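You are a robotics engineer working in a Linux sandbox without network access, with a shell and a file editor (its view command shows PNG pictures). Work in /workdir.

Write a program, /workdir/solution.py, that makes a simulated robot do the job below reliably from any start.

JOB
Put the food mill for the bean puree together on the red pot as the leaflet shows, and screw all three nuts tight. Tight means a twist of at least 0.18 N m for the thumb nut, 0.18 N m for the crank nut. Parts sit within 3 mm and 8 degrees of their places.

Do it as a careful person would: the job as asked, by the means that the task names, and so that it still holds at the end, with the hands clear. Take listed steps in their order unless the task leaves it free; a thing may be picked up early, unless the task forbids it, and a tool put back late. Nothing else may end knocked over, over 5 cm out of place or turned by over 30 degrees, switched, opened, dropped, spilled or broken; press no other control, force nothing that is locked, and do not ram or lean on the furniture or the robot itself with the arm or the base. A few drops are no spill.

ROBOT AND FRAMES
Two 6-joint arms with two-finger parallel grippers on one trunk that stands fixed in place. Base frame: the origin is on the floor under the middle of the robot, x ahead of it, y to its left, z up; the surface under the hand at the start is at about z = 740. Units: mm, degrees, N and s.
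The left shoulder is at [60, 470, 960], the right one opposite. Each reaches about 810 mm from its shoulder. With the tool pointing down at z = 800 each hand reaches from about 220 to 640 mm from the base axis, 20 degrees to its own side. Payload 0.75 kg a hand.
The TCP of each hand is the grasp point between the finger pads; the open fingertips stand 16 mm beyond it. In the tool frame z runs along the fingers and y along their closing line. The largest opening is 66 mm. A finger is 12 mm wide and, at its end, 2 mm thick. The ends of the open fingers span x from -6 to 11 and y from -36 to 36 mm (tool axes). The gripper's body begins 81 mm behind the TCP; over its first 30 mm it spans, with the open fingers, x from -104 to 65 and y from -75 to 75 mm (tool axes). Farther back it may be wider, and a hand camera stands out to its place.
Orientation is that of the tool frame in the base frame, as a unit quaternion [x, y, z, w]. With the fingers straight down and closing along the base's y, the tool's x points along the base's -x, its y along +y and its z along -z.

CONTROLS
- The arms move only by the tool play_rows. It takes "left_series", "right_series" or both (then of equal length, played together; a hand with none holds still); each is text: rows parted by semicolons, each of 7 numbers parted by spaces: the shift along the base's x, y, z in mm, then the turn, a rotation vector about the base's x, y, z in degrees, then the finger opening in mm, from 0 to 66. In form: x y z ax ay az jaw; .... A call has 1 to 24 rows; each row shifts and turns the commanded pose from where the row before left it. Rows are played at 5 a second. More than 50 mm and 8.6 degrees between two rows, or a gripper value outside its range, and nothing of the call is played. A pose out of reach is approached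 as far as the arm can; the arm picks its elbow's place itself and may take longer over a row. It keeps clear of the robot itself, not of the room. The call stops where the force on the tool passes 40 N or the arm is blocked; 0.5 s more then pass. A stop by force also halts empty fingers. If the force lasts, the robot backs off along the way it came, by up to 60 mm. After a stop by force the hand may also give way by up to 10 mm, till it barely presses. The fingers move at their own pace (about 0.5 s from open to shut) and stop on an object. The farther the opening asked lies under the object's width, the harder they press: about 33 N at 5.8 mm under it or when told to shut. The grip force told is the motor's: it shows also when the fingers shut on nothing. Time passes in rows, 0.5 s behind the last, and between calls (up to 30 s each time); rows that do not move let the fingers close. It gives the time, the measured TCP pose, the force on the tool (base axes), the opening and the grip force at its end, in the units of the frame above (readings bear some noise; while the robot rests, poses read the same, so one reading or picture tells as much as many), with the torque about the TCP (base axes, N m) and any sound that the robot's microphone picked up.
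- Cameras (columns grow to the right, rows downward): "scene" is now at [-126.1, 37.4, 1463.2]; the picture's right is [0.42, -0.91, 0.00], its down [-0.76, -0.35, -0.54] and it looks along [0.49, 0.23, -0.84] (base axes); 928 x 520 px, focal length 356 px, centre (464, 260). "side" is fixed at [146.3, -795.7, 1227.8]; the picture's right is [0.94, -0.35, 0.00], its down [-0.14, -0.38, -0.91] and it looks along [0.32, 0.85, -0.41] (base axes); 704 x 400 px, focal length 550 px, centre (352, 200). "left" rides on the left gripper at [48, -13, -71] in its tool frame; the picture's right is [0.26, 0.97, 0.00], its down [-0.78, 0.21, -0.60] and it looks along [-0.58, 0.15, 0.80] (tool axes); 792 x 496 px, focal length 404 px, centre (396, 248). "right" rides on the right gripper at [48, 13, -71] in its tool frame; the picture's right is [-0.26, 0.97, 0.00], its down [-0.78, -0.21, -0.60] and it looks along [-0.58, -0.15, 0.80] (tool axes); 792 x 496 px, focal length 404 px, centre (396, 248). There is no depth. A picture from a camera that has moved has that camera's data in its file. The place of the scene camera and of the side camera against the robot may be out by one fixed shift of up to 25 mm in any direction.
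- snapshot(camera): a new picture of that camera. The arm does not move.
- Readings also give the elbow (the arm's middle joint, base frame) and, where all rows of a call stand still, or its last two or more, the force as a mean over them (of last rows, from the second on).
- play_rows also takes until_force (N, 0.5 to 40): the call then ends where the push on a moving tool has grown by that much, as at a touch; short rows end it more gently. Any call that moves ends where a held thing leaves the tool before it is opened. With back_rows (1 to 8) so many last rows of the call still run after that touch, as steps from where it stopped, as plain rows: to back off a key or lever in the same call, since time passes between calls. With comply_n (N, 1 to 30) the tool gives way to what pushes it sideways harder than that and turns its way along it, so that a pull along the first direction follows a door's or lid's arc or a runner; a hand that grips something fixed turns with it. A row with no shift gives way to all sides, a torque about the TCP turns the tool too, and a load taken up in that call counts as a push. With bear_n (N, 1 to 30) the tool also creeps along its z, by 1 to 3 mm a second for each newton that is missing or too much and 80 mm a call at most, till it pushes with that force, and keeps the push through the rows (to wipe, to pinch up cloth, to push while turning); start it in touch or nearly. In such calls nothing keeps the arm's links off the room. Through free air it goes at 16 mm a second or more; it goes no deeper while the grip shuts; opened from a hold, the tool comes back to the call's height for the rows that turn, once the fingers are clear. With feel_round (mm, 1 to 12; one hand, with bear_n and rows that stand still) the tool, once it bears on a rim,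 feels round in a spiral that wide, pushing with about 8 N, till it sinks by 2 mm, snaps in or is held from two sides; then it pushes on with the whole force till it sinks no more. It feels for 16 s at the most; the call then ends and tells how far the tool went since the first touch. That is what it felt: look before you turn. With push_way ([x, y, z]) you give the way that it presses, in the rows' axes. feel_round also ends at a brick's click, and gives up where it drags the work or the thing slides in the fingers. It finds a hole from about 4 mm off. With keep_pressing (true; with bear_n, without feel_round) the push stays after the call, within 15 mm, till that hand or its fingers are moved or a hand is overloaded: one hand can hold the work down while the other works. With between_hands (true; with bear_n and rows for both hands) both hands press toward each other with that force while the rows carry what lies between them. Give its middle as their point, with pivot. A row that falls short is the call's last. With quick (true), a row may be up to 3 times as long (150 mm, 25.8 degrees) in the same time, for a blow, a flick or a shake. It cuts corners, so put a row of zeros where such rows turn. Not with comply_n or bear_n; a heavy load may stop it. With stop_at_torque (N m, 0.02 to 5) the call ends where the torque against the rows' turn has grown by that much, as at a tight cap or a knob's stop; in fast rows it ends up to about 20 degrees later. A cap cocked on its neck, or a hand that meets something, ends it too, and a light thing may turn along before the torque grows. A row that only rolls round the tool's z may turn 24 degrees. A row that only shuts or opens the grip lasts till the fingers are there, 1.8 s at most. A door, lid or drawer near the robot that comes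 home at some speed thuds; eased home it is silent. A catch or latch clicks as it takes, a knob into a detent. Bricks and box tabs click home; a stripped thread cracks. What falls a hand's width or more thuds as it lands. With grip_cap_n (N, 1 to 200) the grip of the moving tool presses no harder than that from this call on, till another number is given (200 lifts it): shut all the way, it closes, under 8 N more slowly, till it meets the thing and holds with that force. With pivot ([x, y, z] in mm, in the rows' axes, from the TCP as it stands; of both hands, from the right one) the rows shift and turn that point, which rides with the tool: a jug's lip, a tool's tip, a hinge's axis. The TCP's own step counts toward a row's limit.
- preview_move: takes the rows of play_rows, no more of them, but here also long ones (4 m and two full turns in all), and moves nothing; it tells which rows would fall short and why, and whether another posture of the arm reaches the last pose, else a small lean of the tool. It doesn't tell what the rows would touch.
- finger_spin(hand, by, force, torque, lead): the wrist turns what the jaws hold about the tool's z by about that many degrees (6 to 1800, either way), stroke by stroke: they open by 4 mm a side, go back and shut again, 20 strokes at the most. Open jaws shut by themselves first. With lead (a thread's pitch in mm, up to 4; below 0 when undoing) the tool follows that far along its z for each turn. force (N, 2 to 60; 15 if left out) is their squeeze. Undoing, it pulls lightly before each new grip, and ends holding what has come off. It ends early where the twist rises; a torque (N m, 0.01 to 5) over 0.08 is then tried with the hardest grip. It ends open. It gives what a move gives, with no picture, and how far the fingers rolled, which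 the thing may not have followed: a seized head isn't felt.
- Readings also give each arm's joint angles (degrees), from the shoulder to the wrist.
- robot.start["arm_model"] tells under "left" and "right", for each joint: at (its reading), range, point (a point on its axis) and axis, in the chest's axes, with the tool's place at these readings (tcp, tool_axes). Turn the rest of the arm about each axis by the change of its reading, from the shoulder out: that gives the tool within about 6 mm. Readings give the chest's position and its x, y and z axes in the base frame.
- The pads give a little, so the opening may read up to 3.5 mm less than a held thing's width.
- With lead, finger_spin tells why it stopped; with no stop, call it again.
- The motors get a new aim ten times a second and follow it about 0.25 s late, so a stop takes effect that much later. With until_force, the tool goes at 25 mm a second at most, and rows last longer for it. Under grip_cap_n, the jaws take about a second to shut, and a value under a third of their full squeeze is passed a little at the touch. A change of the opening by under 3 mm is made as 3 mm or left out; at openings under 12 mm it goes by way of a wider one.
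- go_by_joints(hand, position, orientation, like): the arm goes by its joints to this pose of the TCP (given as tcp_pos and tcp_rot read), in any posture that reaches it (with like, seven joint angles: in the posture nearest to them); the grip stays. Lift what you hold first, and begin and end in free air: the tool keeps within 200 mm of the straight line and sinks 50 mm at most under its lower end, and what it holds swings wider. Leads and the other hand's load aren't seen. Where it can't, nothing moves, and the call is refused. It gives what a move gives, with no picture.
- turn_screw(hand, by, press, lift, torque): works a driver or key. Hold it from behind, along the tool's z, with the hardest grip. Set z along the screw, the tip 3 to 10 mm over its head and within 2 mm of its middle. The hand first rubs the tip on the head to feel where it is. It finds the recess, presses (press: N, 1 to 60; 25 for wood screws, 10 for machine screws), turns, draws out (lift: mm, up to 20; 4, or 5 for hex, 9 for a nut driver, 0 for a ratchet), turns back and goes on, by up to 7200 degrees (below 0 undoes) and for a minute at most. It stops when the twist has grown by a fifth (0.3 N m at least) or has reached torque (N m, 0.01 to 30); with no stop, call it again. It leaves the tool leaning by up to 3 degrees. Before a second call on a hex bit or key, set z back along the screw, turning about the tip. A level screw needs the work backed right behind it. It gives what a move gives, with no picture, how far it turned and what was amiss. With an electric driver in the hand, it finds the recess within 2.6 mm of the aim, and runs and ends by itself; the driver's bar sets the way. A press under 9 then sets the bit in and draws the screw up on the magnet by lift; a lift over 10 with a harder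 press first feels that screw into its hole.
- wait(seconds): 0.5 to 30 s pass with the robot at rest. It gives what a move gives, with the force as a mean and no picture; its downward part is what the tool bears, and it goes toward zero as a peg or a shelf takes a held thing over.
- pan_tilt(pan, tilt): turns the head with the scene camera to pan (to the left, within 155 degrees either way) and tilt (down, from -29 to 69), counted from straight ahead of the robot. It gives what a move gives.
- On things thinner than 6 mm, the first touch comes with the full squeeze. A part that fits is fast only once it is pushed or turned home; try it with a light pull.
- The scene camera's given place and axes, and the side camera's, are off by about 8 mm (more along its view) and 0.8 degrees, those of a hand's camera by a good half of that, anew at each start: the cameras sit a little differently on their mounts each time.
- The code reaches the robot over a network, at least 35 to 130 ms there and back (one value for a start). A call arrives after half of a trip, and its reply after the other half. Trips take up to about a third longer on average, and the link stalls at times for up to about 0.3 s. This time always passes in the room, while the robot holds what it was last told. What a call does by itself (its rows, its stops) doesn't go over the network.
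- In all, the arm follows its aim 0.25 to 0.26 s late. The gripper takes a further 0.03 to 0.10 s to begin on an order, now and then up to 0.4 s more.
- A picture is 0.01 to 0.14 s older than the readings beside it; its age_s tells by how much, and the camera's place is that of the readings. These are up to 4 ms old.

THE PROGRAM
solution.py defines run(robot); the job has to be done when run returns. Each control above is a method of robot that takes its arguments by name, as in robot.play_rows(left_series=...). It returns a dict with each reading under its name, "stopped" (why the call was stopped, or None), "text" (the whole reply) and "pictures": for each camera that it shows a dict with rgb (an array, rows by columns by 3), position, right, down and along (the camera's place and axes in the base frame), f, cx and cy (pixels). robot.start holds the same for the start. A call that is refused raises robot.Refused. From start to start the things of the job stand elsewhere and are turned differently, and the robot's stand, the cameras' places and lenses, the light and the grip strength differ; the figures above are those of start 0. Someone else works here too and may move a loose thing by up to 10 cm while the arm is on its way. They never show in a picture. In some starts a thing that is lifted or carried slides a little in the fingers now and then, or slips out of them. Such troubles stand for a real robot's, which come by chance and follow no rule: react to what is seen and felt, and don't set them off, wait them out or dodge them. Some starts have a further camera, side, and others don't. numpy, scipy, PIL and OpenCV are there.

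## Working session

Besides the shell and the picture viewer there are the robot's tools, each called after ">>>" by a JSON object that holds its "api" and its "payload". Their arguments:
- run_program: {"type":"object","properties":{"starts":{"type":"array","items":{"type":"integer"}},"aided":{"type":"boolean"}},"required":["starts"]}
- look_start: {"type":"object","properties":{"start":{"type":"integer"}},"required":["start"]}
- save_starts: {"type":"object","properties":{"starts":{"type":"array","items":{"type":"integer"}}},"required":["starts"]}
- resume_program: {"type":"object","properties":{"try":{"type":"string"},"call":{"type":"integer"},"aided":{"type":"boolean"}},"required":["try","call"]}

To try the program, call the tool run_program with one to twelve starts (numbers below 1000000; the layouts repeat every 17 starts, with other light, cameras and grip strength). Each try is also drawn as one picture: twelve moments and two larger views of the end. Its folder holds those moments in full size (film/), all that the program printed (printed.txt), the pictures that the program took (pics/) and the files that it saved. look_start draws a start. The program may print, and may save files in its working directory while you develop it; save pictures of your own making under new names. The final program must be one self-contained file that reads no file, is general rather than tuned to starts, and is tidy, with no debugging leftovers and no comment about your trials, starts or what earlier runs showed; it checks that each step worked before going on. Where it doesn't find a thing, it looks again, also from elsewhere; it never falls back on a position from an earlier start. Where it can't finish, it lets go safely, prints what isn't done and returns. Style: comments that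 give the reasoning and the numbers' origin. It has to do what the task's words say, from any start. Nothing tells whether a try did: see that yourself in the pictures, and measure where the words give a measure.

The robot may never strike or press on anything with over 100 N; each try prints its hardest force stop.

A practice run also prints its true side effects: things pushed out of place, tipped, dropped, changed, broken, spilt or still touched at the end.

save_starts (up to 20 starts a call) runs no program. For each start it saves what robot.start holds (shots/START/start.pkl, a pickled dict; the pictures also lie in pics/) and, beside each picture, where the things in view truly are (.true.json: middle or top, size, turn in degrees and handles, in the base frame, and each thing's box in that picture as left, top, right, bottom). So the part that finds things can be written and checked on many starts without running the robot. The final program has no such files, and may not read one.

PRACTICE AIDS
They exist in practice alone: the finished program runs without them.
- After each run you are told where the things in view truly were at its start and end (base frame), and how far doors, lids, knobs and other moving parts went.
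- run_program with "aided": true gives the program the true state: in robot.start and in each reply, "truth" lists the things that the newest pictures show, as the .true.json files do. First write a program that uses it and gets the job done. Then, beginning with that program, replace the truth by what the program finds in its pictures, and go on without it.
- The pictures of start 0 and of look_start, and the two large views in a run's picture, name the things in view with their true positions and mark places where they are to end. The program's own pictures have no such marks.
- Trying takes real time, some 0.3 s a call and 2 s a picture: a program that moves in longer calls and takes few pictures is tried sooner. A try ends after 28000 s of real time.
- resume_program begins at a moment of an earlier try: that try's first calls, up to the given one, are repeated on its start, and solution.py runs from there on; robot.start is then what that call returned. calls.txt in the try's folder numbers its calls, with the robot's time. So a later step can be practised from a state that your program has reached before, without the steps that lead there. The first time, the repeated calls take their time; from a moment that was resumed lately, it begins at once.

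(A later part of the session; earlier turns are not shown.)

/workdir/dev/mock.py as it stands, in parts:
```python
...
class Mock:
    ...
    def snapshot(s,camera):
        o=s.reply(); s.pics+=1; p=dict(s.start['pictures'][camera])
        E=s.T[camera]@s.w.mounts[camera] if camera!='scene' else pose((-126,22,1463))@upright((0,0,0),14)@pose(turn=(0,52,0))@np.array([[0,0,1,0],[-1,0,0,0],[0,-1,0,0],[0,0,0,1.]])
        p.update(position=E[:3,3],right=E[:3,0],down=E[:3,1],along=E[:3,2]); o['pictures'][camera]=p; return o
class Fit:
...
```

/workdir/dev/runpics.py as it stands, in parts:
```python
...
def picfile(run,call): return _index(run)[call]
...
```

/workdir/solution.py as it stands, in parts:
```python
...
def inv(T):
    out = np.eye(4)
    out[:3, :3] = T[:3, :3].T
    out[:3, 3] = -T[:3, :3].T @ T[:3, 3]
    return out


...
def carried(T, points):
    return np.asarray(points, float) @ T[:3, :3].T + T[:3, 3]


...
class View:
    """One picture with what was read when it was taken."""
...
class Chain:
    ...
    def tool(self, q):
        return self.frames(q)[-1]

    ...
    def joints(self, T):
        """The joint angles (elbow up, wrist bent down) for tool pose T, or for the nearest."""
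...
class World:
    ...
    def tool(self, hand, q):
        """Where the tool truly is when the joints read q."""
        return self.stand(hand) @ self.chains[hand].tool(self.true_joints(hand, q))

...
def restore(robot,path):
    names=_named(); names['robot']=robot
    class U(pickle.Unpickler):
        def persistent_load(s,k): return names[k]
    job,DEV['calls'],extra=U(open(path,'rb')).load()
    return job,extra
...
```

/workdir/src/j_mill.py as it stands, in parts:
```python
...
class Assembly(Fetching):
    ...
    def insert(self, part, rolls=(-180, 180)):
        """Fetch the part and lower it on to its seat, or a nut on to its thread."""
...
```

```bash
cd /workdir/runs; for s in 45 48 41 40; do echo "=== $s"; grep -n -m1 "checkpoint 6_" 024_start$s/notes.txt; awk '/checkpoint 6_/{f=1} f' 024_start$s/notes.txt | cut -c1-200 | head -38; done
```

```text
=== 45
130:[281 588s] === checkpoint 6_0 call 281 cpu 100
[281 588s] === checkpoint 6_0 call 281 cpu 100
[286 619s] plan thumb nut ('left', 225, -28, 0, array([380., 500.]))
[293 649s] gripped thumb nut 24.4 [ 0.28 -0.    1.05]
[295 652s]   in hand was [-2.46 -2.46 17.85] [-32.84  13.6  131.69]
[295 652s]   moved thumb nut 0.68 0.77 [ 0.28 -0.13 -0.08 -0.35 -1.17  0.33]
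[298 660s]   in hand was [-2.54 -2.48 18.01] [-31.65  14.43 132.43]
[298 660s]   moved thumb nut 0.71 0.81 [-0.52 -0.2   0.02 -0.88  2.1  -0.22]
[300 665s] set down 0.05
[306 675s] plan thumb nut ('left', 210, 0, 0, False)
[315 689s] gripped thumb nut 24.1 [1.11 0.   1.1 ]
[317 692s]   in hand was [ 0.96  0.55 18.6 ] [  0.   0. 150.]
[319 698s]   in hand was [ 0.2   0.23 17.91] [  0.08  -0.09 150.04]
[319 698s] seen [None, True, True, True]
[321 700s]   in hand was [ 0.    0.04 17.6 ] [ -0.84  -0.1  150.01]
[321 700s] seen [None, True, True, True]
[323 703s]   in hand was [-0.29 -0.1  17.43] [ -2.38   0.34 150.01]
[323 703s] seen [None, True, True, True]
[326 708s] lined up [ 1.04 -0.01 19.44  0.06 -0.65 -0.13]
[327 711s] pushed to 3.3 [ 0.28 -0.08  6.93  0.08 -0.67  0.06]
[328 715s] pushed to 3.3 [ 0.53 -0.63  7.08 -0.15 -0.44  0.21]
[329 719s] pushed to 3.3 [ 0.9  -1.38  7.1  -0.04 -0.21  0.19]
[331 720s]   in hand was [-0.24  0.01 17.47] [ -1.92   0.13 150.03]
[331 720s] seen [None, True, True, True]
[332 723s] lined up [-0.36 -0.21 15.75 -0.17 -0.22 -0.47]
[333 726s] pushed to 3.3 [ 1.29  0.71  7.42 -0.03 -0.24  0.51]
[334 729s] pushed to 3.3 [ 1.67  0.08  7.59  0.2  -0.35  0.34]
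[335 733s] pushed to 3.3 [ 2.06  0.23  6.74 -0.15 -0.12  0.35]
[336 733s]   in hand was [-0.22  0.02 17.55] [ -1.14   0.07 150.04]
[336 733s] inserted [ 1.81  0.3   6.73 -0.68  1.54  0.3 ]
[337 735s] stroke 0.2 0.1 None
[343 744s] regrip: nut up 6.95 [530.92 308.41] err [-0.55  0.69 -1.15  0.03 -0.02] w 24.4 drag 0.09
[345 752s] stroke 1.11 0.06 None
[353 764s] regrip: nut up 5.7 [531.72 308.59] err [-1.34  1.36 -2.05  0.75 -0.01] w 24.6 drag 0.09
[355 775s] stroke 2.03 0.08 None
[358 779s] TROUBLE the thumb nut is not seen on its thread
[367 794s] seen [None, True, True, True]
[367 794s] placed thumb nut [-6.87 -7.74  5.71] 0.28 0.0
[367 794s] === checkpoint 6_1 call 367 cpu 144
=== 48
126:[267 592s] === checkpoint 6_0 call 267 cpu 173
[267 592s] === checkpoint 6_0 call 267 cpu 173
[271 600s] plan thumb nut ('left', 315, 0, 0, False)
[282 617s] gripped thumb nut 25.0 [ 0.64 -0.    0.86]
[284 620s]   in hand was [-0.45  0.45 18.84] [ 0.  0. 45.]
[286 625s]   in hand was [-0.04 -0.06 18.09] [-0.54  0.4  45.01]
[286 625s] seen [None, True, True, True]
[288 627s]   in hand was [ 0.09 -0.16 17.85] [-0.69  0.36 44.99]
[288 627s] seen [None, True, True, True]
[291 632s]   in hand was [-0.03 -0.06 18.  ] [-0.59  0.41 45.  ]
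[291 632s] seen [None, True, True, True]
[294 637s] lined up [-0.81 -1.14 16.97 -0.04  0.1   0.22]
[295 640s] pushed to 3.3 [ 2.98 -0.52 10.96  0.02 -0.48  0.21]
[296 644s] pushed to 3.3 [ 2.47  0.39  6.08  0.13 -0.49 -0.11]
[297 644s]   in hand was [-0.   -0.1  17.96] [-0.7   0.49 45.  ]
[297 644s] inserted [ 2.21  0.47  6.73 -0.51 -0.66 -0.14]
[298 647s] stroke 0.3 0.04 None
[304 656s] regrip: nut up 6.62 [413.43 331.23] err [-1.16 -0.04 -1.21 -0.11  0.15] w 24.6 drag 0.09
[306 666s] stroke 1.21 0.1 None
[310 672s] regrip: nut up 5.59 [412.61 332.99] err [-0.64 -0.28 -0.9   0.01  0.11] w 25.2 drag 0.07
[312 682s] stroke 2.13 0.07 None
[317 690s] regrip: nut up 4.39 [411.34 334.51] err [-1.16  0.53 -1.2  -0.14  0.03] w 25.0 drag 0.12
[319 702s] stroke 3.05 0.11 None
[324 710s] regrip: nut up 3.85 [410.23 334.14] err [-0.21 -0.04 -0.38 -0.02 -0.37] w 25.0 drag 0.07
[326 722s] stroke 3.97 0.12 None
[330 728s] regrip: nut up 2.12 [411.04 334.34] err [-0.01 -1.03  1.61 -0.28 -0.76] w 24.6 drag 0.06
[332 739s] stroke 4.88 0.13 None
[336 745s] regrip: nut up 1.89 [410.73 334.12] err [ 0.41 -1.2   2.44 -0.28 -0.77] w 24.8 drag 0.07
[338 758s] stroke 5.8 0.14 None
[343 765s] regrip: nut up 0.7 [410.08 333.77] err [ 0.65 -0.76 -0.03 -0.02 -0.37] w 25.0 drag 0.05
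[344 768s] stroke 6.05 -0.22 ft hand): the torque grew by the amount asked; the
[348 772s] regrip: nut up 0.65 [410.3  333.71] err [ 0.22 -0.81 -0.56 -0.01 -0.01] w 24.6 drag 0.09
[372 793s] STOPPED stopped in row 1 (left hand): the held thing left the tool; the commanded pose is now the measured one
[372 793s] TROUBLE the left arm was stopped: stopped in row 1 (left hand): the held thing left the tool; the commanded pose is now the measured one
[381 807s] seen [None, True, True, False]
[381 807s]   moved thumb nut 0.03 0.88 [12.51 10.83 -0.98 -3.67  3.39 -0.01]
[381 807s] placed thumb nut [ -1.19 -16.33   0.3 ] 5.13 0.0
[381 807s] === checkpoint 6_1 call 381 cpu 179
[385 816s] plan thumb nut ('left', 15, 0, 0, False)
=== 41
178:[384 811s] === checkpoint 6_2 call 384 cpu 153
[384 811s] === checkpoint 6_2 call 384 cpu 153
[388 826s] plan thumb nut ('left', 300, -28, 0, array([338., 416.]))
[395 841s] gripped thumb nut 24.8 [-0.1   0.   -0.04]
[397 844s]   in hand was [ 2.17 -3.75 18.63] [-14.65  25.37  58.76]
[400 851s]   in hand was [ 1.98 -3.87 18.44] [-14.79  25.55  58.77]
[402 856s] set down -0.4
[408 867s] plan thumb nut ('left', 300, 0, 0, False)
[416 879s] gripped thumb nut 24.5 [ 0.75 -0.    0.48]
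[418 882s]   in hand was [-0.38  0.65 19.22] [ 0.  0. 60.]
[420 887s]   in hand was [-0.73  1.35 19.04] [ 0.13 -0.14 59.98]
[420 887s] seen [None, True, True, True]
[422 889s]   in hand was [-0.62  1.21 18.78] [-0.48  0.36 59.94]
[422 889s] seen [None, True, True, True]
[424 892s]   in hand was [-0.55  1.07 18.59] [-0.55  0.39 59.95]
[424 892s] seen [None, True, True, True]
[424 892s] lined up [ 0.1   0.51 16.66 -0.03 -0.07  0.3 ]
[425 895s] pushed to 3.3 [-0.44 -0.01  6.35  0.24  0.1  -0.37]
[426 895s]   in hand was [-0.48  0.98 18.47] [-0.71  0.51 59.93]
[426 895s] inserted [-0.4  -0.08  6.52 -0.31 -0.15 -0.37]
[427 898s] stroke 0.3 0.08 None
[432 906s] regrip: nut up 6.84 [403.11 272.16] err [ 0.43 -1.51  0.97  0.02 -0.34] w 25.0 drag 0.01
[434 915s] stroke 1.21 0.14 None
[439 923s] regrip: nut up 5.6 [401.53 273.28] err [-0.69  0.15 -0.23 -0.09 -0.31] w 25.0 drag 0.05
[441 934s] stroke 2.13 0.07 None
[445 940s] regrip: nut up 3.4 [399.52 274.27] err [-1.05  0.57  1.48  0.19  0.07] w 24.8 drag 0.11
[447 951s] stroke 3.05 0.07 None
[452 959s] regrip: nut up 4.06 [400.54 274.63] err [ 0.76 -0.71  0.71 -0.43 -0.53] w 24.5 drag 0.01
[454 970s] stroke 3.98 0.03 None
[462 982s] regrip: nut up 2.97 [400.1  274.94] err [-0.75 -0.01 -1.2   0.19  0.08] w 24.8 drag 0.05
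[464 994s] stroke 4.9 0.07 None
[469 1002s] regrip: nut up 2.03 [400.28 274.14] err [-1.54 -0.17 -0.76  0.34  0.14] w 25.0 drag 0.01
[471 1012s] stroke 5.82 0.07 None
[475 1018s] regrip: nut up 0.96 [399.35 274.03] err [-1.13 -0.18 -0.1   0.23  0.18] w 25.0 drag 0.05
[476 1022s] stroke 6.03 -0.21 ft hand): the torque grew by the amount asked; the
[480 1026s] regrip: nut up 0.95 [398.7  273.18] err [ 0.34  0.12 -0.49  0.09  0.1 ] w 24.5 drag 0.09
[483 1028s] tighten 0.05 [0.   0.21 0.32 0.37]
[488 1035s] seen [True, True, True, True, True]
[488 1035s] === checkpoint 7_2 call 488 cpu 168
=== 40
162:[335 676s] === checkpoint 6_1 call 335 cpu 77
[335 676s] === checkpoint 6_1 call 335 cpu 77
[340 695s] plan thumb nut ('left', 285, 35, 0, array([366., 304.]))
[353 722s] gripped thumb nut 24.8 [ 0.4  -0.    0.23]
[355 725s]   in hand was [-1.39  5.18 20.83] [ 22.86 -29.8   72.51]
[358 733s]   in hand was [-1.27  4.91 20.4 ] [ 22.05 -28.45  72.59]
[360 737s] set down 1.03
[367 752s] plan thumb nut ('left', 75, 0, 0, False)
[377 769s] gripped thumb nut 24.0 [-0.39  0.    1.16]
[379 772s]   in hand was [ 0.1   0.37 18.54] [ -0.   0. -75.]
[381 776s]   in hand was [ 0.04 -0.16 18.24] [ -0.13  -0.28 -74.98]
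[381 776s] seen [None, True, True, True]
[383 778s]   in hand was [ 0.12  0.11 17.84] [  0.15   0.25 -74.98]
[383 778s] seen [None, True, True, True]
[385 781s]   in hand was [ 0.11 -0.04 18.03] [  0.3    0.55 -74.98]
[385 781s] seen [None, True, True, True]
[386 783s] lined up [ 0.25  0.41 17.19 -0.25 -0.26  0.1 ]
[387 785s] pushed to 3.3 [ 0.41 -0.01  5.69 -0.32  0.22  0.07]
[388 785s]   in hand was [ 0.14  0.03 17.94] [  0.34   0.45 -74.97]
[388 785s] inserted [ 0.42 -0.1   5.84 -0.01 -0.05  0.07]
[389 791s] stroke 0.71 0.1 None
[392 795s]   moved thumb nut 0.38 0.67 [-1.24  1.25 -1.97  0.06 -0.06  0.01]
[396 801s] regrip: nut up 4.76 [373.8   71.62] err [-0.21 -0.54  0.8   0.12 -0.44] w 24.7 drag 0.17
[398 812s] stroke 1.63 0.07 None
[403 819s] regrip: nut up 4.54 [373.94  69.96] err [-0.55  1.05 -2.06  0.48 -0.13] w 24.8 drag 0.03
[405 830s] stroke 2.55 0.07 None
[411 839s] regrip: nut up 3.97 [372.5   71.39] err [ 0.52 -0.05  1.15 -0.25 -0.05] w 25.0 drag 0.03
[413 848s] stroke 3.46 0.14 None
[419 856s] regrip: nut up 2.56 [371.01  74.35] err [ 0.4   0.84 -2.3   0.16  0.22] w 24.8 drag 0.07
[421 868s] stroke 4.38 0.06 None
[426 876s] regrip: nut up 1.91 [370.68  75.6 ] err [ 0.12  0.07  0.24 -0.19 -0.09] w 24.5 drag 0.04
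[428 888s] stroke 5.3 0.1 None
[432 894s] regrip: nut up 1.0 [369.12  76.81] err [ 0.54 -0.32  2.11 -0.17  0.16] w 24.5 drag 0.02
[434 904s] stroke 6.08 -0.33 ft hand): the torque grew by the amount asked; the
[438 907s] regrip: nut up 0.71 [369.63  77.37] err [-0.75  0.49  2.13 -0.11  0.59] w 24.3 drag 0.09
[440 909s] tighten 0.04 [0.   0.35 0.43]
[445 915s] seen [True, True, True, True, True]
[445 915s] === checkpoint 7_1 call 445 cpu 96
[450 930s] plan thumb nut ('right', 15, -10, 0, array([282., -46.]))
```

```bash
cd /workdir/runs; echo 45; awk '$1>=336 && $1<=368' 024_start45/fits.txt; grep "thumb" 024_start45/truth.txt | awk '$1>=336 && $1<=368' | awk '{k=$0; $1=""; if ($0!=p) print k; p=$0}' | head -20;  echo 41; awk '/checkpoint 7_/{f=1} f' 024_start41/notes.txt | cut -c1-200 | tail -n +12| head -40; echo 40;  awk '/checkpoint 7_/{f=1} f' 024_start40/notes.txt | cut -c1-200 | grep -v "in hand\|seen \[" | head -50
```

```text
45
336 left thumb nut held OK sup 0.88 shown 0.52 [-0.26  0.09 -0.01 -0.52  1.67 -0.05]
340 left thumb nut  OK sup 0.65 shown 1.00 [-0.55  1.07  0.14 -0.02  0.02  0.  ]
348 left thumb nut  OK sup 0.60 shown 1.00 [ 0.77 -0.32 -1.26  0.01 -0.05 -0.  ]
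358 left thumb nut  -- sup 0.23 shown 0.93 [ 1.63 -7.81 -0.09  0.01  0.   -0.02]
367 left pot  -- sup 0.81 shown 0.09 [-0.13  0.02 -0.05 -0.2   0.01  0.19]
367 left mill bowl  OK sup 0.72 shown 0.46 [ 1.49 -2.38 -0.    0.16  0.21  0.  ]
367 left paddle  OK sup 0.72 shown 0.60 [-0.65  0.46  0.14 -0.17 -0.06  0.81]
367 left bridge bar  OK sup 0.78 shown 0.70 [-0.74  0.23  0.06  0.01  0.27 -4.98]
367 left thumb nut  OK sup 0.52 shown 1.00 [ -1.33 -12.78  -0.46   0.03   0.01  -0.03]
336 thumb nut [358.0, -204.0, 749.0] yaw 92.0 tilt 0 [740.0, 759.0]
336 thumb nut [536.0, 310.0, 870.0] yaw -78.0 tilt 0 [861.0, 880.0]
337 thumb nut [358.0, -204.0, 749.0] yaw 92.0 tilt 0 [740.0, 759.0]
337 thumb nut [534.0, 310.0, 871.0] yaw -148.0 tilt 0 [861.0, 881.0]
338 thumb nut [358.0, -204.0, 749.0] yaw 92.0 tilt 0 [740.0, 759.0]
338 thumb nut [534.0, 310.0, 870.0] yaw -148.0 tilt 0 [861.0, 880.0]
339 thumb nut [358.0, -204.0, 749.0] yaw 92.0 tilt 0 [740.0, 759.0]
339 thumb nut [534.0, 310.0, 870.0] yaw -148.0 tilt 0 [861.0, 880.0]
340 thumb nut [358.0, -204.0, 749.0] yaw 92.0 tilt 0 [740.0, 759.0]
340 thumb nut [534.0, 310.0, 870.0] yaw -148.0 tilt 0 [861.0, 880.0]
341 thumb nut [358.0, -204.0, 749.0] yaw 92.0 tilt 0 [740.0, 759.0]
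341 thumb nut [534.0, 310.0, 870.0] yaw -148.0 tilt 0 [861.0, 880.0]
342 thumb nut [358.0, -204.0, 749.0] yaw 92.0 tilt 0 [740.0, 759.0]
342 thumb nut [534.0, 310.0, 870.0] yaw -148.0 tilt 0 [861.0, 880.0]
343 thumb nut [358.0, -204.0, 749.0] yaw 92.0 tilt 0 [740.0, 759.0]
343 thumb nut [535.0, 311.0, 870.0] yaw -148.0 tilt 0 [861.0, 880.0]
344 thumb nut [358.0, -204.0, 749.0] yaw 92.0 tilt 0 [740.0, 759.0]
344 thumb nut [535.0, 311.0, 870.0] yaw -42.0 tilt 0 [860.0, 879.0]
345 thumb nut [358.0, -204.0, 749.0] yaw 92.0 tilt 0 [740.0, 759.0]
345 thumb nut [536.0, 310.0, 869.0] yaw -116.0 tilt 0 [860.0, 879.0]
41
[532 1128s]   in hand was [-0.74 -0.46 17.94] [  0.17  -0.17 150.  ]
[532 1128s] seen [None, True, True, True, True]
[535 1132s]   in hand was [-0.9  -0.45 17.81] [ -0.66  -0.19 150.  ]
[535 1132s] seen [None, True, True, True, True]
[536 1134s] lined up [ 0.2   0.08 18.26  0.27 -0.16 -0.04]
[537 1137s] pushed to 3.3 [ 0.3   0.    6.65 -0.17 -0.03 -0.06]
[538 1137s]   in hand was [-0.99 -0.48 17.81] [ -1.44  -0.29 149.99]
[538 1137s] inserted [ 0.17 -0.    6.62 -0.3   0.68 -0.07]
[540 1144s] stroke 0.85 0.08 None
[543 1149s] TROUBLE the thumb nut is not seen on its thread
[552 1165s] seen [None, False, False, False, False]
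[552 1165s] TROUBLE the thumb nut is not where it was
[560 1179s] seen [None, False, False, False, False]
[560 1179s] TROUBLE the thumb nut is not where it was
[568 1193s] seen [None, False, False, False, False]
[568 1193s] TROUBLE the thumb nut is not where it was
[576 1207s] seen [None, False, False, False, False]
[576 1207s] TROUBLE the thumb nut is not where it was
[584 1221s] seen [None, False, False, False, False]
[584 1221s] TROUBLE the thumb nut is not where it was
[589 1230s] end cpu 187
40
[445 915s] === checkpoint 7_1 call 445 cpu 96
[450 930s] plan thumb nut ('right', 15, -10, 0, array([282., -46.]))
[458 948s] gripped thumb nut 24.7 [ 0.7   0.   -1.12]
[465 962s] set down -0.4
[472 978s] plan thumb nut ('left', 30, 0, 0, False)
[480 991s] gripped thumb nut 24.3 [0.48 0.   1.94]
[491 1009s] lined up [ 1.24  0.51 19.91  0.47  0.27 -0.07]
[492 1012s] pushed to 3.3 [ 0.91 -1.03  0.39 -0.34  0.23 -0.23]
[493 1012s] inserted [ 0.89 -1.08  0.63  0.08 -0.31 -0.25]
[494 1015s] stroke 0.22 0.11 None
[497 1020s] TROUBLE the thumb nut is not seen on its thread
[506 1035s] not seen on its seat thumb nut
[506 1035s] === checkpoint 7_2 call 506 cpu 114
[510 1046s] plan None None
[512 1050s] found thumb nut worth 0.26 [492.11 392.28 741.24] -0.0 None
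[514 1055s] plan thumb nut ('left', 345, 0, 0, False)
[517 1060s]   moved thumb nut 0.4 0.48 [ 1.91 -0.95  2.07 -0.12  0.12  0.  ]
[522 1067s] gripped thumb nut 30.1 [-0.96  0.    1.08]
[528 1078s] found thumb nut worth 0.31 [487.02 390.87 741.26] 0.0 [488.4  399.63 741.39]
[528 1078s] plan thumb nut ('left', 345, 0, 0, False)
[538 1094s] gripped thumb nut 29.6 [ 0.56 -0.    0.54]
[544 1105s] plan thumb nut ('left', 345, 0, 0, False)
[553 1121s] plan thumb nut ('left', 345, 0, 0, False)
[562 1137s] plan thumb nut ('left', 345, 0, 0, False)
[571 1153s] plan thumb nut ('left', 345, 0, 0, False)
[580 1170s] plan thumb nut ('left', 345, 0, 0, False)
[589 1186s] plan thumb nut ('left', 345, 0, 0, False)
[598 1202s] plan thumb nut ('left', 345, 0, 0, False)
[603 1210s] TROUBLE the thumb nut could not be taken up
[609 1217s] === checkpoint 7_3 call 609 cpu 133
[612 1222s] plan thumb nut ('left', 345, 0, 0, False)
[621 1238s] plan thumb nut ('left', 345, 0, 0, False)
[630 1254s] plan thumb nut ('left', 345, 0, 0, False)
[639 1270s] plan thumb nut ('left', 345, 0, 0, False)
[648 1286s] plan thumb nut ('left', 345, 0, 0, False)
[657 1303s] plan thumb nut ('left', 345, 0, 0, False)
[666 1319s] plan thumb nut ('left', 345, 0, 0, False)
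[675 1335s] plan thumb nut ('left', 345, 0, 0, False)
[684 1351s] plan thumb nut ('left', 345, 0, 0, False)
[693 1367s] plan thumb nut ('left', 345, 0, 0, False)
[698 1375s] TROUBLE the thumb nut could not be taken up
[704 1382s] === checkpoint 7_4 call 704 cpu 151
[707 1387s] plan thumb nut ('left', 345, 0, 0, False)
[716 1403s] plan thumb nut ('left', 345, 0, 0, False)
[725 1419s] plan thumb nut ('left', 345, 0, 0, False)
[734 1435s] plan thumb nut ('left', 345, 0, 0, False)
[743 1451s] plan thumb nut ('left', 345, 0, 0, False)
[752 1467s] refuted thumb nut [484.62 396.59 741.23]
[752 1467s] plan None None
[756 1476s] found thumb nut worth 0.35 [473.91 386.33 741.24] 0.0 None
```

View /workdir/runs/024_start45/fit_0358.jpg

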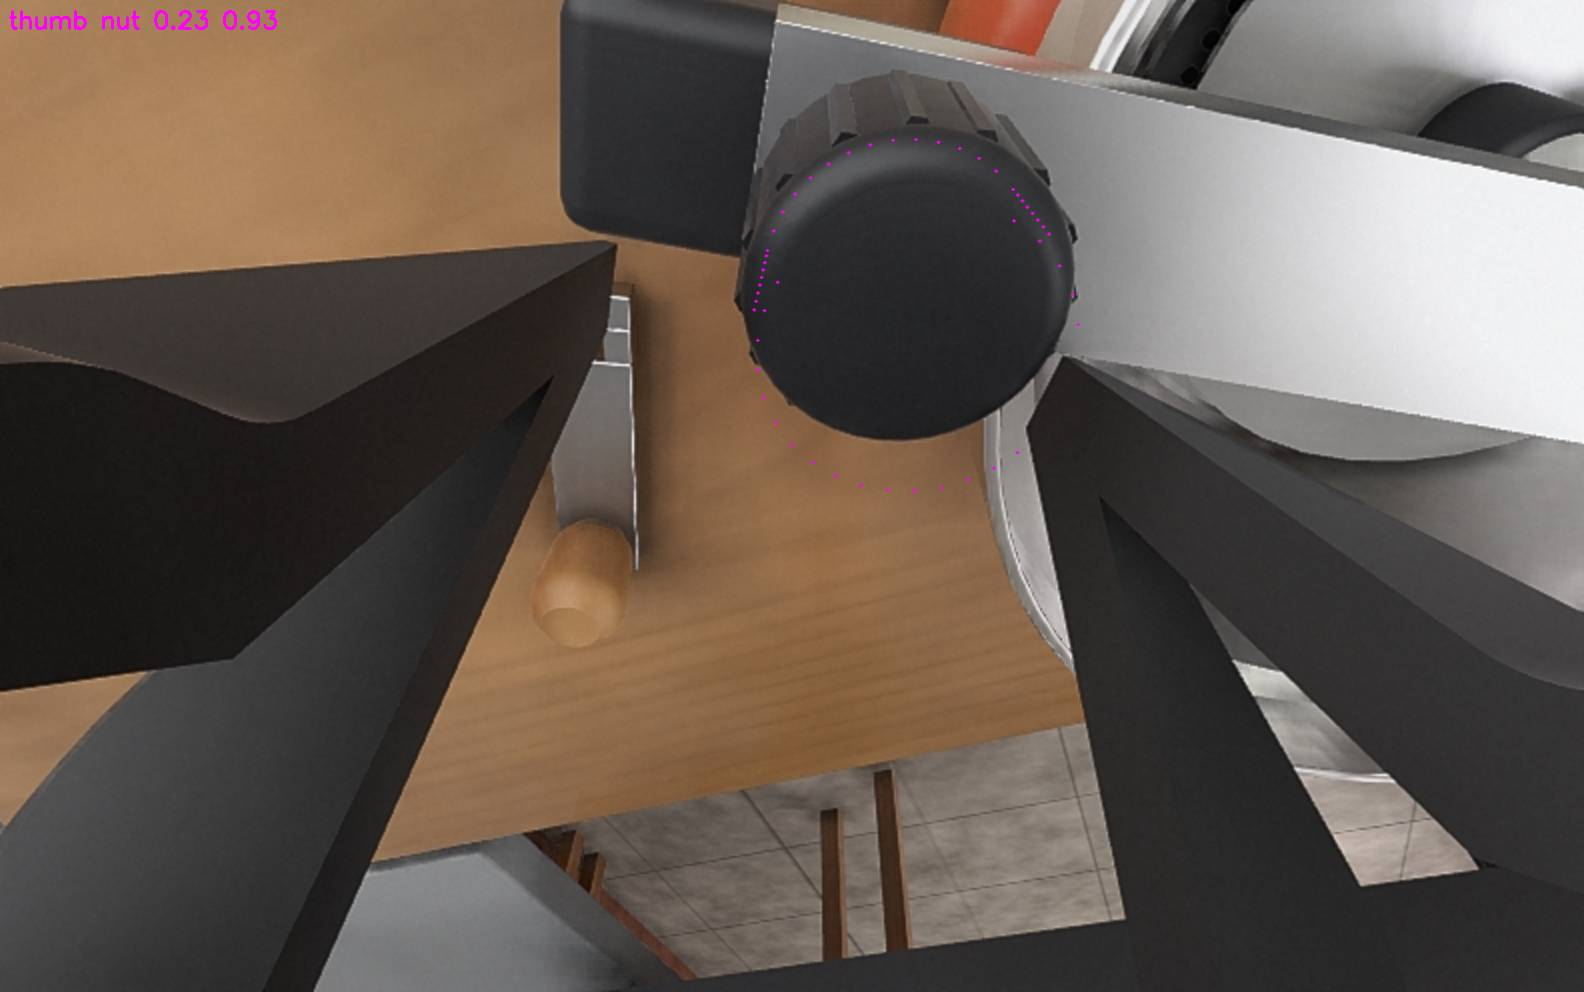

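```bash
cd /workdir/runs; cat > /workdir/dev/tr.sh <<'E'
#!/bin/bash
# tr.sh RUN from to name-regex : truth changes
awk -v a=$2 -v b=$3 '$1>=a && $1<=b' /workdir/runs/$1/truth.txt | grep -E "$4" | awk '{k=$0; $1=""; if (!($0 in s)) print k; s[$0]=1}'
E
chmod +x /workdir/dev/tr.sh; /workdir/dev/tr.sh 024_start45 336 368 "bowl|pot|thumb"; sed -n '336,360p' 024_start45/calls.txt | cut -c1-220; echo; /workdir/dev/tr.sh 024_start41 536 553 "bowl|pot|thumb";  echo; /workdir/dev/tr.sh 024_start48 340 382 "bowl|pot|thumb"; echo; /workdir/dev/tr.sh 024_start40 380 500 "bowl|pot"; /workdir/dev/tr.sh 024_start40 488 500 "thumb"
```

```text
336 enamel pot [487.0, 207.0, 782.0] yaw -117.0 tilt 0 [740.0, 825.0]
336 mill bowl [487.0, 208.0, 817.0] yaw 64.0 tilt 0 [767.0, 867.0]
336 thumb nut [358.0, -204.0, 749.0] yaw 92.0 tilt 0 [740.0, 759.0]
336 thumb nut [536.0, 310.0, 870.0] yaw -78.0 tilt 0 [861.0, 880.0]
337 mill bowl [486.0, 208.0, 817.0] yaw 65.0 tilt 0 [767.0, 868.0]
337 thumb nut [534.0, 310.0, 871.0] yaw -148.0 tilt 0 [861.0, 881.0]
338 mill bowl [486.0, 208.0, 817.0] yaw 65.0 tilt 0 [767.0, 867.0]
338 thumb nut [534.0, 310.0, 870.0] yaw -148.0 tilt 0 [861.0, 880.0]
343 mill bowl [487.0, 208.0, 817.0] yaw 65.0 tilt 0 [767.0, 867.0]
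343 thumb nut [535.0, 311.0, 870.0] yaw -148.0 tilt 0 [861.0, 880.0]
344 mill bowl [487.0, 209.0, 817.0] yaw 65.0 tilt 0 [767.0, 867.0]
344 thumb nut [535.0, 311.0, 870.0] yaw -42.0 tilt 0 [860.0, 879.0]
345 thumb nut [536.0, 310.0, 869.0] yaw -116.0 tilt 0 [860.0, 879.0]
353 mill bowl [487.0, 209.0, 817.0] yaw 64.0 tilt 0 [767.0, 867.0]
353 thumb nut [536.0, 311.0, 869.0] yaw -115.0 tilt 0 [860.0, 879.0]
354 mill bowl [488.0, 209.0, 817.0] yaw 66.0 tilt 0 [767.0, 867.0]
354 thumb nut [534.0, 312.0, 869.0] yaw -7.0 tilt 0 [859.0, 878.0]
355 mill bowl [488.0, 209.0, 817.0] yaw 65.0 tilt 0 [767.0, 867.0]
355 thumb nut [536.0, 311.0, 868.0] yaw -81.0 tilt 0 [859.0, 878.0]
357 enamel pot [488.0, 207.0, 782.0] yaw -117.0 tilt 0 [740.0, 825.0]
357 mill bowl [489.0, 207.0, 817.0] yaw 59.0 tilt 0 [767.0, 867.0]
357 thumb nut [546.0, 304.0, 868.0] yaw -86.0 tilt 0 [859.0, 878.0]
358 thumb nut [547.0, 304.0, 868.0] yaw -87.0 tilt 0 [859.0, 878.0]
336 733.2 s snapshot
337 735.2 s play_rows
338 736.2 s play_rows
339 739.9 s play_rows
340 739.9 s snapshot
341 741.5 s play_rows
342 742.9 s play_rows
343 744.4 s play_rows
344 749.8 s play_rows
345 751.8 s play_rows
346 752.8 s play_rows
347 756.4 s play_rows
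348 756.5 s snapshot
349 758.3 s play_rows
350 759.7 s play_rows
351 761.1 s play_rows
352 762.5 s play_rows
353 764.0 s play_rows
354 772.6 s play_rows
355 774.6 s play_rows
356 775.6 s play_rows
357 779.2 s play_rows
358 779.3 s snapshot
359 780.5 s play_rows
360 781.3 s play_rows

536 enamel pot [405.0, 160.0, 782.0] yaw -88.0 tilt 0 [740.0, 825.0]
536 mill bowl [403.0, 161.0, 817.0] yaw -88.0 tilt 0 [767.0, 867.0]
536 thumb nut [400.0, 274.0, 864.0] yaw -43.0 tilt 0 [855.0, 874.0]
536 thumb nut [407.0, 48.0, 882.0] yaw -122.0 tilt 1 [872.0, 892.0]
537 thumb nut [407.0, 48.0, 870.0] yaw -123.0 tilt 0 [861.0, 880.0]
539 thumb nut [407.0, 48.0, 870.0] yaw -27.0 tilt 0 [860.0, 879.0]
540 thumb nut [407.0, 48.0, 870.0] yaw -71.0 tilt 0 [860.0, 879.0]
542 enamel pot [394.0, 142.0, 782.0] yaw -87.0 tilt 0 [740.0, 825.0]
542 mill bowl [394.0, 139.0, 817.0] yaw -87.0 tilt 0 [767.0, 867.0]
542 thumb nut [389.0, 252.0, 864.0] yaw -43.0 tilt 0 [855.0, 874.0]
542 thumb nut [400.0, 27.0, 870.0] yaw -35.0 tilt 0 [860.0, 879.0]
546 enamel pot [394.0, 141.0, 782.0] yaw -87.0 tilt 0 [740.0, 825.0]
546 mill bowl [395.0, 139.0, 817.0] yaw -87.0 tilt 0 [767.0, 867.0]
546 thumb nut [388.0, 252.0, 864.0] yaw -42.0 tilt 0 [855.0, 874.0]
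546 thumb nut [401.0, 26.0, 870.0] yaw -35.0 tilt 0 [860.0, 879.0]

340 enamel pot [434.0, 220.0, 782.0] yaw -80.0 tilt 0 [740.0, 825.0]
340 mill bowl [433.0, 221.0, 817.0] yaw 100.0 tilt 0 [767.0, 867.0]
340 thumb nut [538.0, -137.0, 749.0] yaw 4.0 tilt 0 [740.0, 759.0]
340 thumb nut [414.0, 332.0, 865.0] yaw -153.0 tilt 0 [855.0, 874.0]
343 thumb nut [413.0, 332.0, 865.0] yaw -152.0 tilt 0 [855.0, 874.0]
344 thumb nut [414.0, 332.0, 864.0] yaw 131.0 tilt 0 [855.0, 874.0]
350 thumb nut [414.0, 332.0, 864.0] yaw 129.0 tilt 0 [855.0, 874.0]
351 thumb nut [414.0, 332.0, 864.0] yaw 128.0 tilt 0 [855.0, 874.0]
352 thumb nut [414.0, 332.0, 864.0] yaw 126.0 tilt 0 [855.0, 874.0]
353 thumb nut [414.0, 332.0, 864.0] yaw 124.0 tilt 0 [855.0, 874.0]
354 thumb nut [414.0, 333.0, 864.0] yaw 122.0 tilt 0 [855.0, 874.0]
355 mill bowl [433.0, 221.0, 817.0] yaw 99.0 tilt 0 [767.0, 867.0]
356 thumb nut [414.0, 333.0, 864.0] yaw 121.0 tilt 0 [855.0, 874.0]
358 thumb nut [415.0, 333.0, 864.0] yaw 121.0 tilt 0 [855.0, 874.0]
361 thumb nut [416.0, 333.0, 864.0] yaw 120.0 tilt 0 [855.0, 874.0]
362 mill bowl [433.0, 221.0, 817.0] yaw 98.0 tilt 0 [767.0, 867.0]
363 thumb nut [418.0, 333.0, 864.0] yaw 120.0 tilt 0 [855.0, 874.0]
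364 thumb nut [418.0, 333.0, 864.0] yaw 117.0 tilt 0 [855.0, 874.0]
365 mill bowl [433.0, 221.0, 817.0] yaw 97.0 tilt 0 [767.0, 867.0]
365 thumb nut [419.0, 333.0, 864.0] yaw 115.0 tilt 0 [855.0, 874.0]
367 thumb nut [420.0, 333.0, 864.0] yaw 115.0 tilt 0 [855.0, 874.0]
369 mill bowl [434.0, 221.0, 817.0] yaw 96.0 tilt 0 [767.0, 867.0]
369 thumb nut [421.0, 333.0, 864.0] yaw 114.0 tilt 0 [855.0, 874.0]
370 thumb nut [422.0, 333.0, 864.0] yaw 114.0 tilt 0 [855.0, 874.0]
371 thumb nut [423.0, 333.0, 864.0] yaw 113.0 tilt 0 [855.0, 874.0]
372 mill bowl [433.0, 221.0, 817.0] yaw 92.0 tilt 0 [767.0, 867.0]
372 thumb nut [430.0, 334.0, 864.0] yaw 109.0 tilt 0 [855.0, 874.0]

380 enamel pot [458.0, 139.0, 782.0] yaw 40.0 tilt 0 [740.0, 825.0]
380 mill bowl [459.0, 138.0, 817.0] yaw -140.0 tilt 0 [767.0, 867.0]
391 mill bowl [456.0, 140.0, 817.0] yaw -143.0 tilt 0 [767.0, 867.0]
396 mill bowl [456.0, 140.0, 817.0] yaw -144.0 tilt 0 [767.0, 867.0]
397 mill bowl [456.0, 139.0, 818.0] yaw -143.0 tilt 1 [766.0, 870.0]
399 mill bowl [456.0, 139.0, 817.0] yaw -143.0 tilt 0 [767.0, 867.0]
403 enamel pot [457.0, 139.0, 782.0] yaw 40.0 tilt 0 [740.0, 825.0]
404 enamel pot [456.0, 139.0, 782.0] yaw 39.0 tilt 0 [740.0, 825.0]
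405 mill bowl [456.0, 139.0, 817.0] yaw -144.0 tilt 0 [767.0, 867.0]
413 mill bowl [456.0, 140.0, 817.0] yaw -145.0 tilt 0 [767.0, 867.0]
420 mill bowl [456.0, 140.0, 817.0] yaw -146.0 tilt 0 [767.0, 867.0]
427 mill bowl [456.0, 140.0, 817.0] yaw -147.0 tilt 0 [767.0, 868.0]
429 mill bowl [456.0, 140.0, 817.0] yaw -147.0 tilt 0 [767.0, 867.0]
434 mill bowl [457.0, 139.0, 817.0] yaw -148.0 tilt 0 [767.0, 867.0]
438 mill bowl [456.0, 139.0, 817.0] yaw -148.0 tilt 0 [767.0, 867.0]
439 mill bowl [457.0, 139.0, 817.0] yaw -149.0 tilt 0 [767.0, 867.0]
494 mill bowl [457.0, 138.0, 817.0] yaw -149.0 tilt 0 [767.0, 867.0]
495 mill bowl [456.0, 138.0, 817.0] yaw -152.0 tilt 0 [767.0, 867.0]
496 enamel pot [458.0, 139.0, 782.0] yaw 38.0 tilt 0 [740.0, 825.0]
496 mill bowl [459.0, 139.0, 817.0] yaw -163.0 tilt 0 [767.0, 867.0]
488 thumb nut [360.0, 81.0, 864.0] yaw 157.0 tilt 0 [855.0, 874.0]
488 thumb nut [544.0, 211.0, 880.0] yaw 100.0 tilt 1 [870.0, 890.0]
489 thumb nut [543.0, 211.0, 880.0] yaw 100.0 tilt 1 [870.0, 890.0]
490 thumb nut [542.0, 210.0, 885.0] yaw 100.0 tilt 1 [875.0, 895.0]
491 thumb nut [544.0, 209.0, 884.0] yaw 100.0 tilt 1 [874.0, 894.0]
492 thumb nut [544.0, 210.0, 865.0] yaw 100.0 tilt 1 [855.0, 874.0]
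494 thumb nut [548.0, 219.0, 865.0] yaw 20.0 tilt 1 [855.0, 874.0]
495 thumb nut [357.0, 84.0, 864.0] yaw 155.0 tilt 0 [855.0, 874.0]
495 thumb nut [480.0, 387.0, 756.0] yaw 42.0 tilt 102 [736.0, 776.0]
496 thumb nut [351.0, 105.0, 864.0] yaw 143.0 tilt 0 [855.0, 874.0]
496 thumb nut [477.0, 396.0, 753.0] yaw 30.0 tilt 88 [734.0, 771.0]
```

```bash
cd /workdir/runs; ls 024_start41 | grep -v "^fit_\|^ck_"; cat 024_start48/printed.txt | tail -30 | cut -c1-400; grep -h "tighten" 024_start*/notes.txt | cut -c1-200; grep -h "gripped mill bowl" 024_start*/notes.txt | head -3; cd /workdir; python - <<'E'
import sys,json,glob
sys.path.insert(0,'dev')
from runpics import *
import numpy as np
for c in (536,538,543,552):
    try:
        f=picfile('024_start41',c); print(c,f, {k:v for k,v in json.load(open(f.replace('.png','.json'))).items() if k in('position','along','right')})
    except Exception as e: print(c,e)
E
cat dev/runpics.py
```

```text
calls.txt
film
film.png
fits.txt
notes.txt
pics
printed.txt
solution.py
truth.txt
Trouble with the thumb nut: the left arm was stopped: stopped in row 1 (left hand): the held thing left the tool; the commanded pose is now the measured one.
Trouble with the thumb nut: the left arm was stopped: stopped in row 9 (left hand): the held thing left the tool; the commanded pose is now the measured one.
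Trouble with the thumb nut: the bridge bar is not where it was.
Trouble with the thumb nut: the left arm was stopped: stopped in row 8 (left hand): the held thing left the tool; the commanded pose is now the measured one.
Trouble with the thumb nut: the left arm was stopped: stopped in row 8 (left hand): the held thing left the tool; the commanded pose is now the measured one.
Trouble with the thumb nut: the left arm was stopped: stopped in row 8 (left hand): the held thing left the tool; the commanded pose is now the measured one.
Not done: thumb nut, thumb nut, crank, crank nut.
[402 855s] tighten 0.08 [0.   0.2  0.24 0.2  0.32 0.18 0.21 0.21 0.18 0.2  0.24 0.23 0.25 0.26 0.29 0.24 0.32 0.24 0.32]
[512 1139s] tighten 0.06 [0.   0.15 0.29 0.28]
[458 1029s] tighten 0.07 [0.   0.24 0.26 0.32]
[564 1283s] tighten 0.05 [0.   0.23 0.27 0.3 ]
[795 1723s] tighten 0.06 [0.   0.09 0.12 0.12 0.1  0.16 0.14 0.16 0.16 0.13 0.19 0.18 0.2  0.17 0.18 0.22 0.21 0.27 0.21 0.26 0.22 0.26 0.28 0.21 0.28 0.27]
[374 775s] tighten 0.05 [0.   0.17 0.26 0.3  0.35]
[477 980s] tighten 0.06 [0.   0.48 0.51]
[668 1345s] tighten 0.06 [0.   0.08 0.11 0.14 0.2  0.17 0.15 0.11 0.18 0.23 0.2  0.2  0.21 0.19 0.22 0.26 0.23 0.25 0.27 0.25 0.29 0.23 0.25 0.25 0.22 0.26]
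[478 1055s] tighten 0.08 [0.   0.21 0.3  0.4 ]
[613 1348s] tighten 0.1 [0.   0.15 0.26 0.26 0.29 0.32]
[873 1839s] tighten 0.07 [0.   0.12 0.15 0.15 0.23 0.23 0.24 0.24 0.19 0.28 0.25 0.24 0.31 0.27]
[440 909s] tighten 0.04 [0.   0.35 0.43]
[483 1028s] tighten 0.05 [0.   0.21 0.32 0.37]
[410 903s] tighten 0.07 [0.   0.21 0.31 0.34]
[492 1081s] tighten 0.07 [0.   0.22 0.24 0.25 0.28 0.32]
[679 1472s] tighten 0.06 [0.   0.08 0.03 0.1  0.16 0.21 0.18 0.08 0.11 0.18 0.24 0.24 0.25 0.27 0.3 ]
[354 744s] tighten 0.06 [0.   0.1  0.13 0.21 0.28 0.32]
[453 954s] tighten 0.09 [ 0.   -0.12  0.14  0.25  0.31]
[729 1465s] tighten 0.07 [0.   0.1  0.12 0.17 0.21 0.18 0.22 0.21 0.21 0.26 0.28 0.24 0.26 0.28 0.3 ]
[96 272s] gripped mill bowl 55.1 [ 0.88 -0.    0.53]
[86 268s] gripped mill bowl 55.2 [0.55 0.   0.3 ]
[36 99s] gripped mill bowl 54.9 [-0.49  0.    0.05]
536 536
538 /workdir/runs/024_start41/pics/578_left.png {'position': [423.0, 5.2, 952.6], 'right': [-0.9547, -0.2958, 0.0332], 'along': [-0.1966, 0.5429, -0.8165]}
543 /workdir/runs/024_start41/pics/583_left.png {'position': [448.4, 26.7, 941.8], 'right': [-0.7455, -0.6658, 0.0309], 'along': [-0.4268, 0.4413, -0.7893]}
552 /workdir/runs/024_start41/pics/593_left.png {'position': [318.3, 88.7, 1082.7], 'right': [-0.7584, 0.6518, -0.0023], 'along': [0.3783, 0.4375, -0.8157]}
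import glob,json,cv2,numpy as np,functools,os
@functools.lru_cache(None)
def _index(run):
    calls=[int(l.split()[0]) for l in open('/workdir/runs/%s/calls.txt'%run) if 'snapshot' in l]
    files=[f for f in sorted(glob.glob('/workdir/runs/%s/pics/*.png'%run),key=lambda f:int(os.path.basename(f).split('_')[0])) if not os.path.basename(f).startswith('000')]
    return dict(zip(calls[-len(files):],files))
def picfile(run,call): return _index(run)[call]
def picture(run,call):
    f=picfile(run,call); p=json.load(open(f[:-4]+'.json')); p['rgb']=cv2.imread(f)[...,::-1].copy(); return p
```

View /workdir/runs/024_start41/fit_0543.jpg

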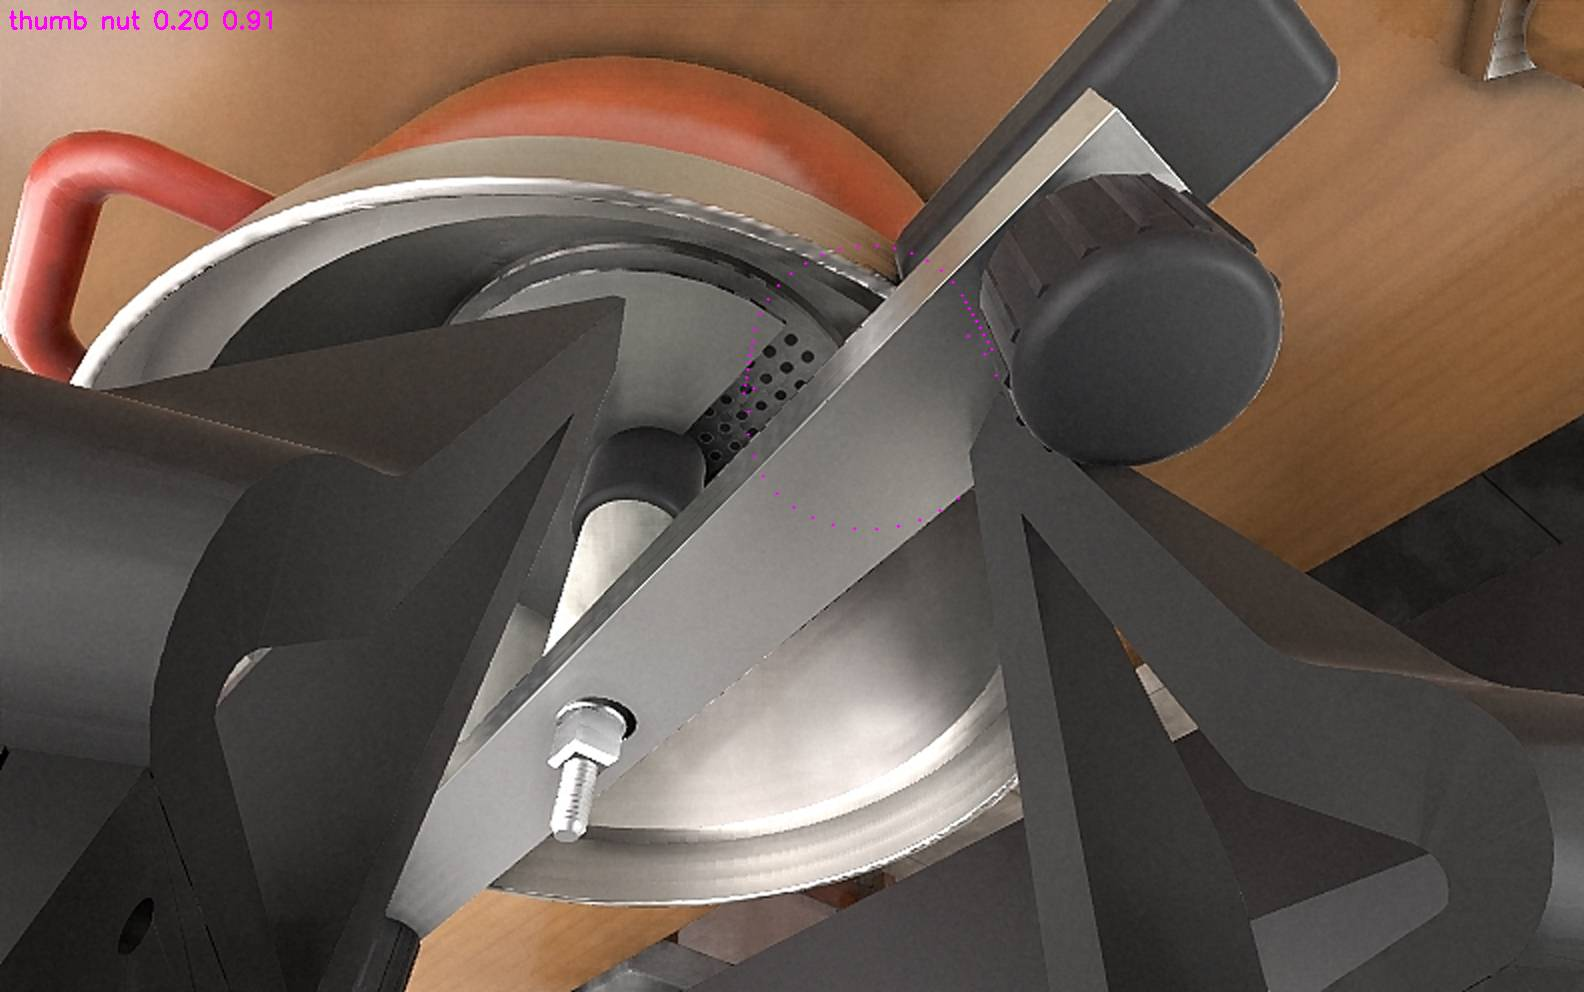

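```bash
cd /workdir; cat dev/t_held.py | head -20; python - <<'E'
import sys,json,glob
sys.path.insert(0,'dev'); sys.path.insert(0,'.')
from runpics import *
from solution import *
import solution
class R: Refused=Exception
def tool_at(run,c,job):
    p=json.load(open(picfile(run,c)[:-4]+'.json')); p['rgb']=np.zeros((8,8,3),np.uint8)
    T=View('left',p).given@inv(job.world.mounts['left']); q=job.world.chains['left'].joints(T)
    return T,q
for run,ck,cs in (('024_start41','7_2',(532,535,538,543)),('024_start45','6_0',(336,340,348,358)),('024_start48','6_0',(297,301,309,315,322))):
    job,_=restore(None,'runs/%s/ck_%s.pkl'%(run,ck))
    for c in cs:
        try: T,q=tool_at(run,c,job)
        except KeyError: continue
        W=job.world.tool('left',q)
        print(run,c,'tips',carried(W,(0,0,16.2)),'z',W[:3,2].round(3),'q',q)
E
```

```text
"""Replay the in-hand checks of runs: python dev/t_held.py NAMEFILTER RUN..."""
exec(open('/workdir/dev/sim.py').read()); exec(open('/workdir/dev/runpics.py').read())
import re
_h=open('/workdir/dev/hooks.py').read(); exec(_h[_h.index('def _named'):_h.index('_run=')]); DEV={}
LOG=[]
def note(*a):
    if a[0]=='  moved': LOG.append('MOVED %.2f>%.2f'%(a[2],a[3]))
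def trace(b,view,thing,fit,good): LOG.append('sup %.2f shown %.2f'%(fit.support,fit.shown)); IMS.append(overlay(view,[(thing.part.shape,fit.T)],3,True))
IMS=[]
def last_job(run):
    f=max(glob.glob('/workdir/runs/%s/ck_*.pkl'%run),key=os.path.getmtime); return restore(None,f)[0]
def nums(t): return [float(x) for x in re.findall(r'-?\d+\.?\d*',t)]
PARTS={p.name:p for p in MARKS}
if __name__=='__main__':
  for run in sys.argv[2:]:
    job=last_job(run); cam={int(l.split()[0]):l.split()[1] for l in open('/workdir/runs/%s/fits.txt'%run)}
    for l in open('/workdir/runs/%s/notes.txt'%run):
        m=re.match(r'\[(\d+) \d+s\] (.*)',l)
        if not m: continue
        call,t=int(m[1]),m[2]
024_start41 532 tips [405.01  51.05 893.29] z [-0.01  0.   -1.  ] q [ 49.8   42.09  54.14   1.52  83.9  141.99]
024_start41 535 tips [407.19  49.83 874.49] z [-0.01 -0.01 -1.  ] q [ 49.57  42.96  56.18   1.89  80.55 141.65]
024_start41 538 tips [405.75  49.38 864.29] z [-0.01 -0.02 -1.  ] q [ 49.51  43.04  58.02   2.43  78.38 141.39]
024_start41 543 tips [411.69  63.37 855.84] z [-0.02  0.01 -1.  ] q [ 48.29  43.4   59.     1.87  78.75 164.78]
024_start45 336 tips [532.23 306.7  861.33] z [ 0.02  0.01 -1.  ] q [ 20.42  33.19  76.26  -4.    68.52 -95.58]
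024_start45 340 tips [531.57 303.69 869.63] z [ 0.02 -0.01 -1.  ] q [ 20.32  32.41  75.97  -2.9   69.19 165.24]
024_start45 348 tips [527.57 305.28 853.78] z [-0.02  0.   -1.  ] q [ 20.29  34.22  75.97  -2.88  69.5  165.03]
024_start45 358 tips [526.08 312.   851.76] z [-0.02  0.02 -1.  ] q [ 20.03  34.18  76.48  -3.91  69.73 164.73]
024_start48 297 tips [414.46 329.79 860.57] z [ 0.01  0.01 -1.  ] q [ 22.16  13.21 109.04  -0.72  56.27 -59.33]
024_start48 301 tips [411.71 331.61 860.61] z [ 0.01  0.02 -1.  ] q [ 22.22  12.9  109.5   -1.04  56.48 166.03]
024_start48 309 tips [411.2  331.29 863.94] z [ 0.  0. -1.] q [ 21.81  12.53 109.28  -0.03  57.1  165.22]
024_start48 315 tips [412.32 331.86 863.98] z [ 0.01  0.   -1.  ] q [ 21.71  12.49 109.33  -0.13  56.81 165.89]
024_start48 322 tips [408.1  333.94 862.52] z [ 0. -0. -1.] q [ 21.44  12.04 110.33   0.29  56.51 165.54]
```

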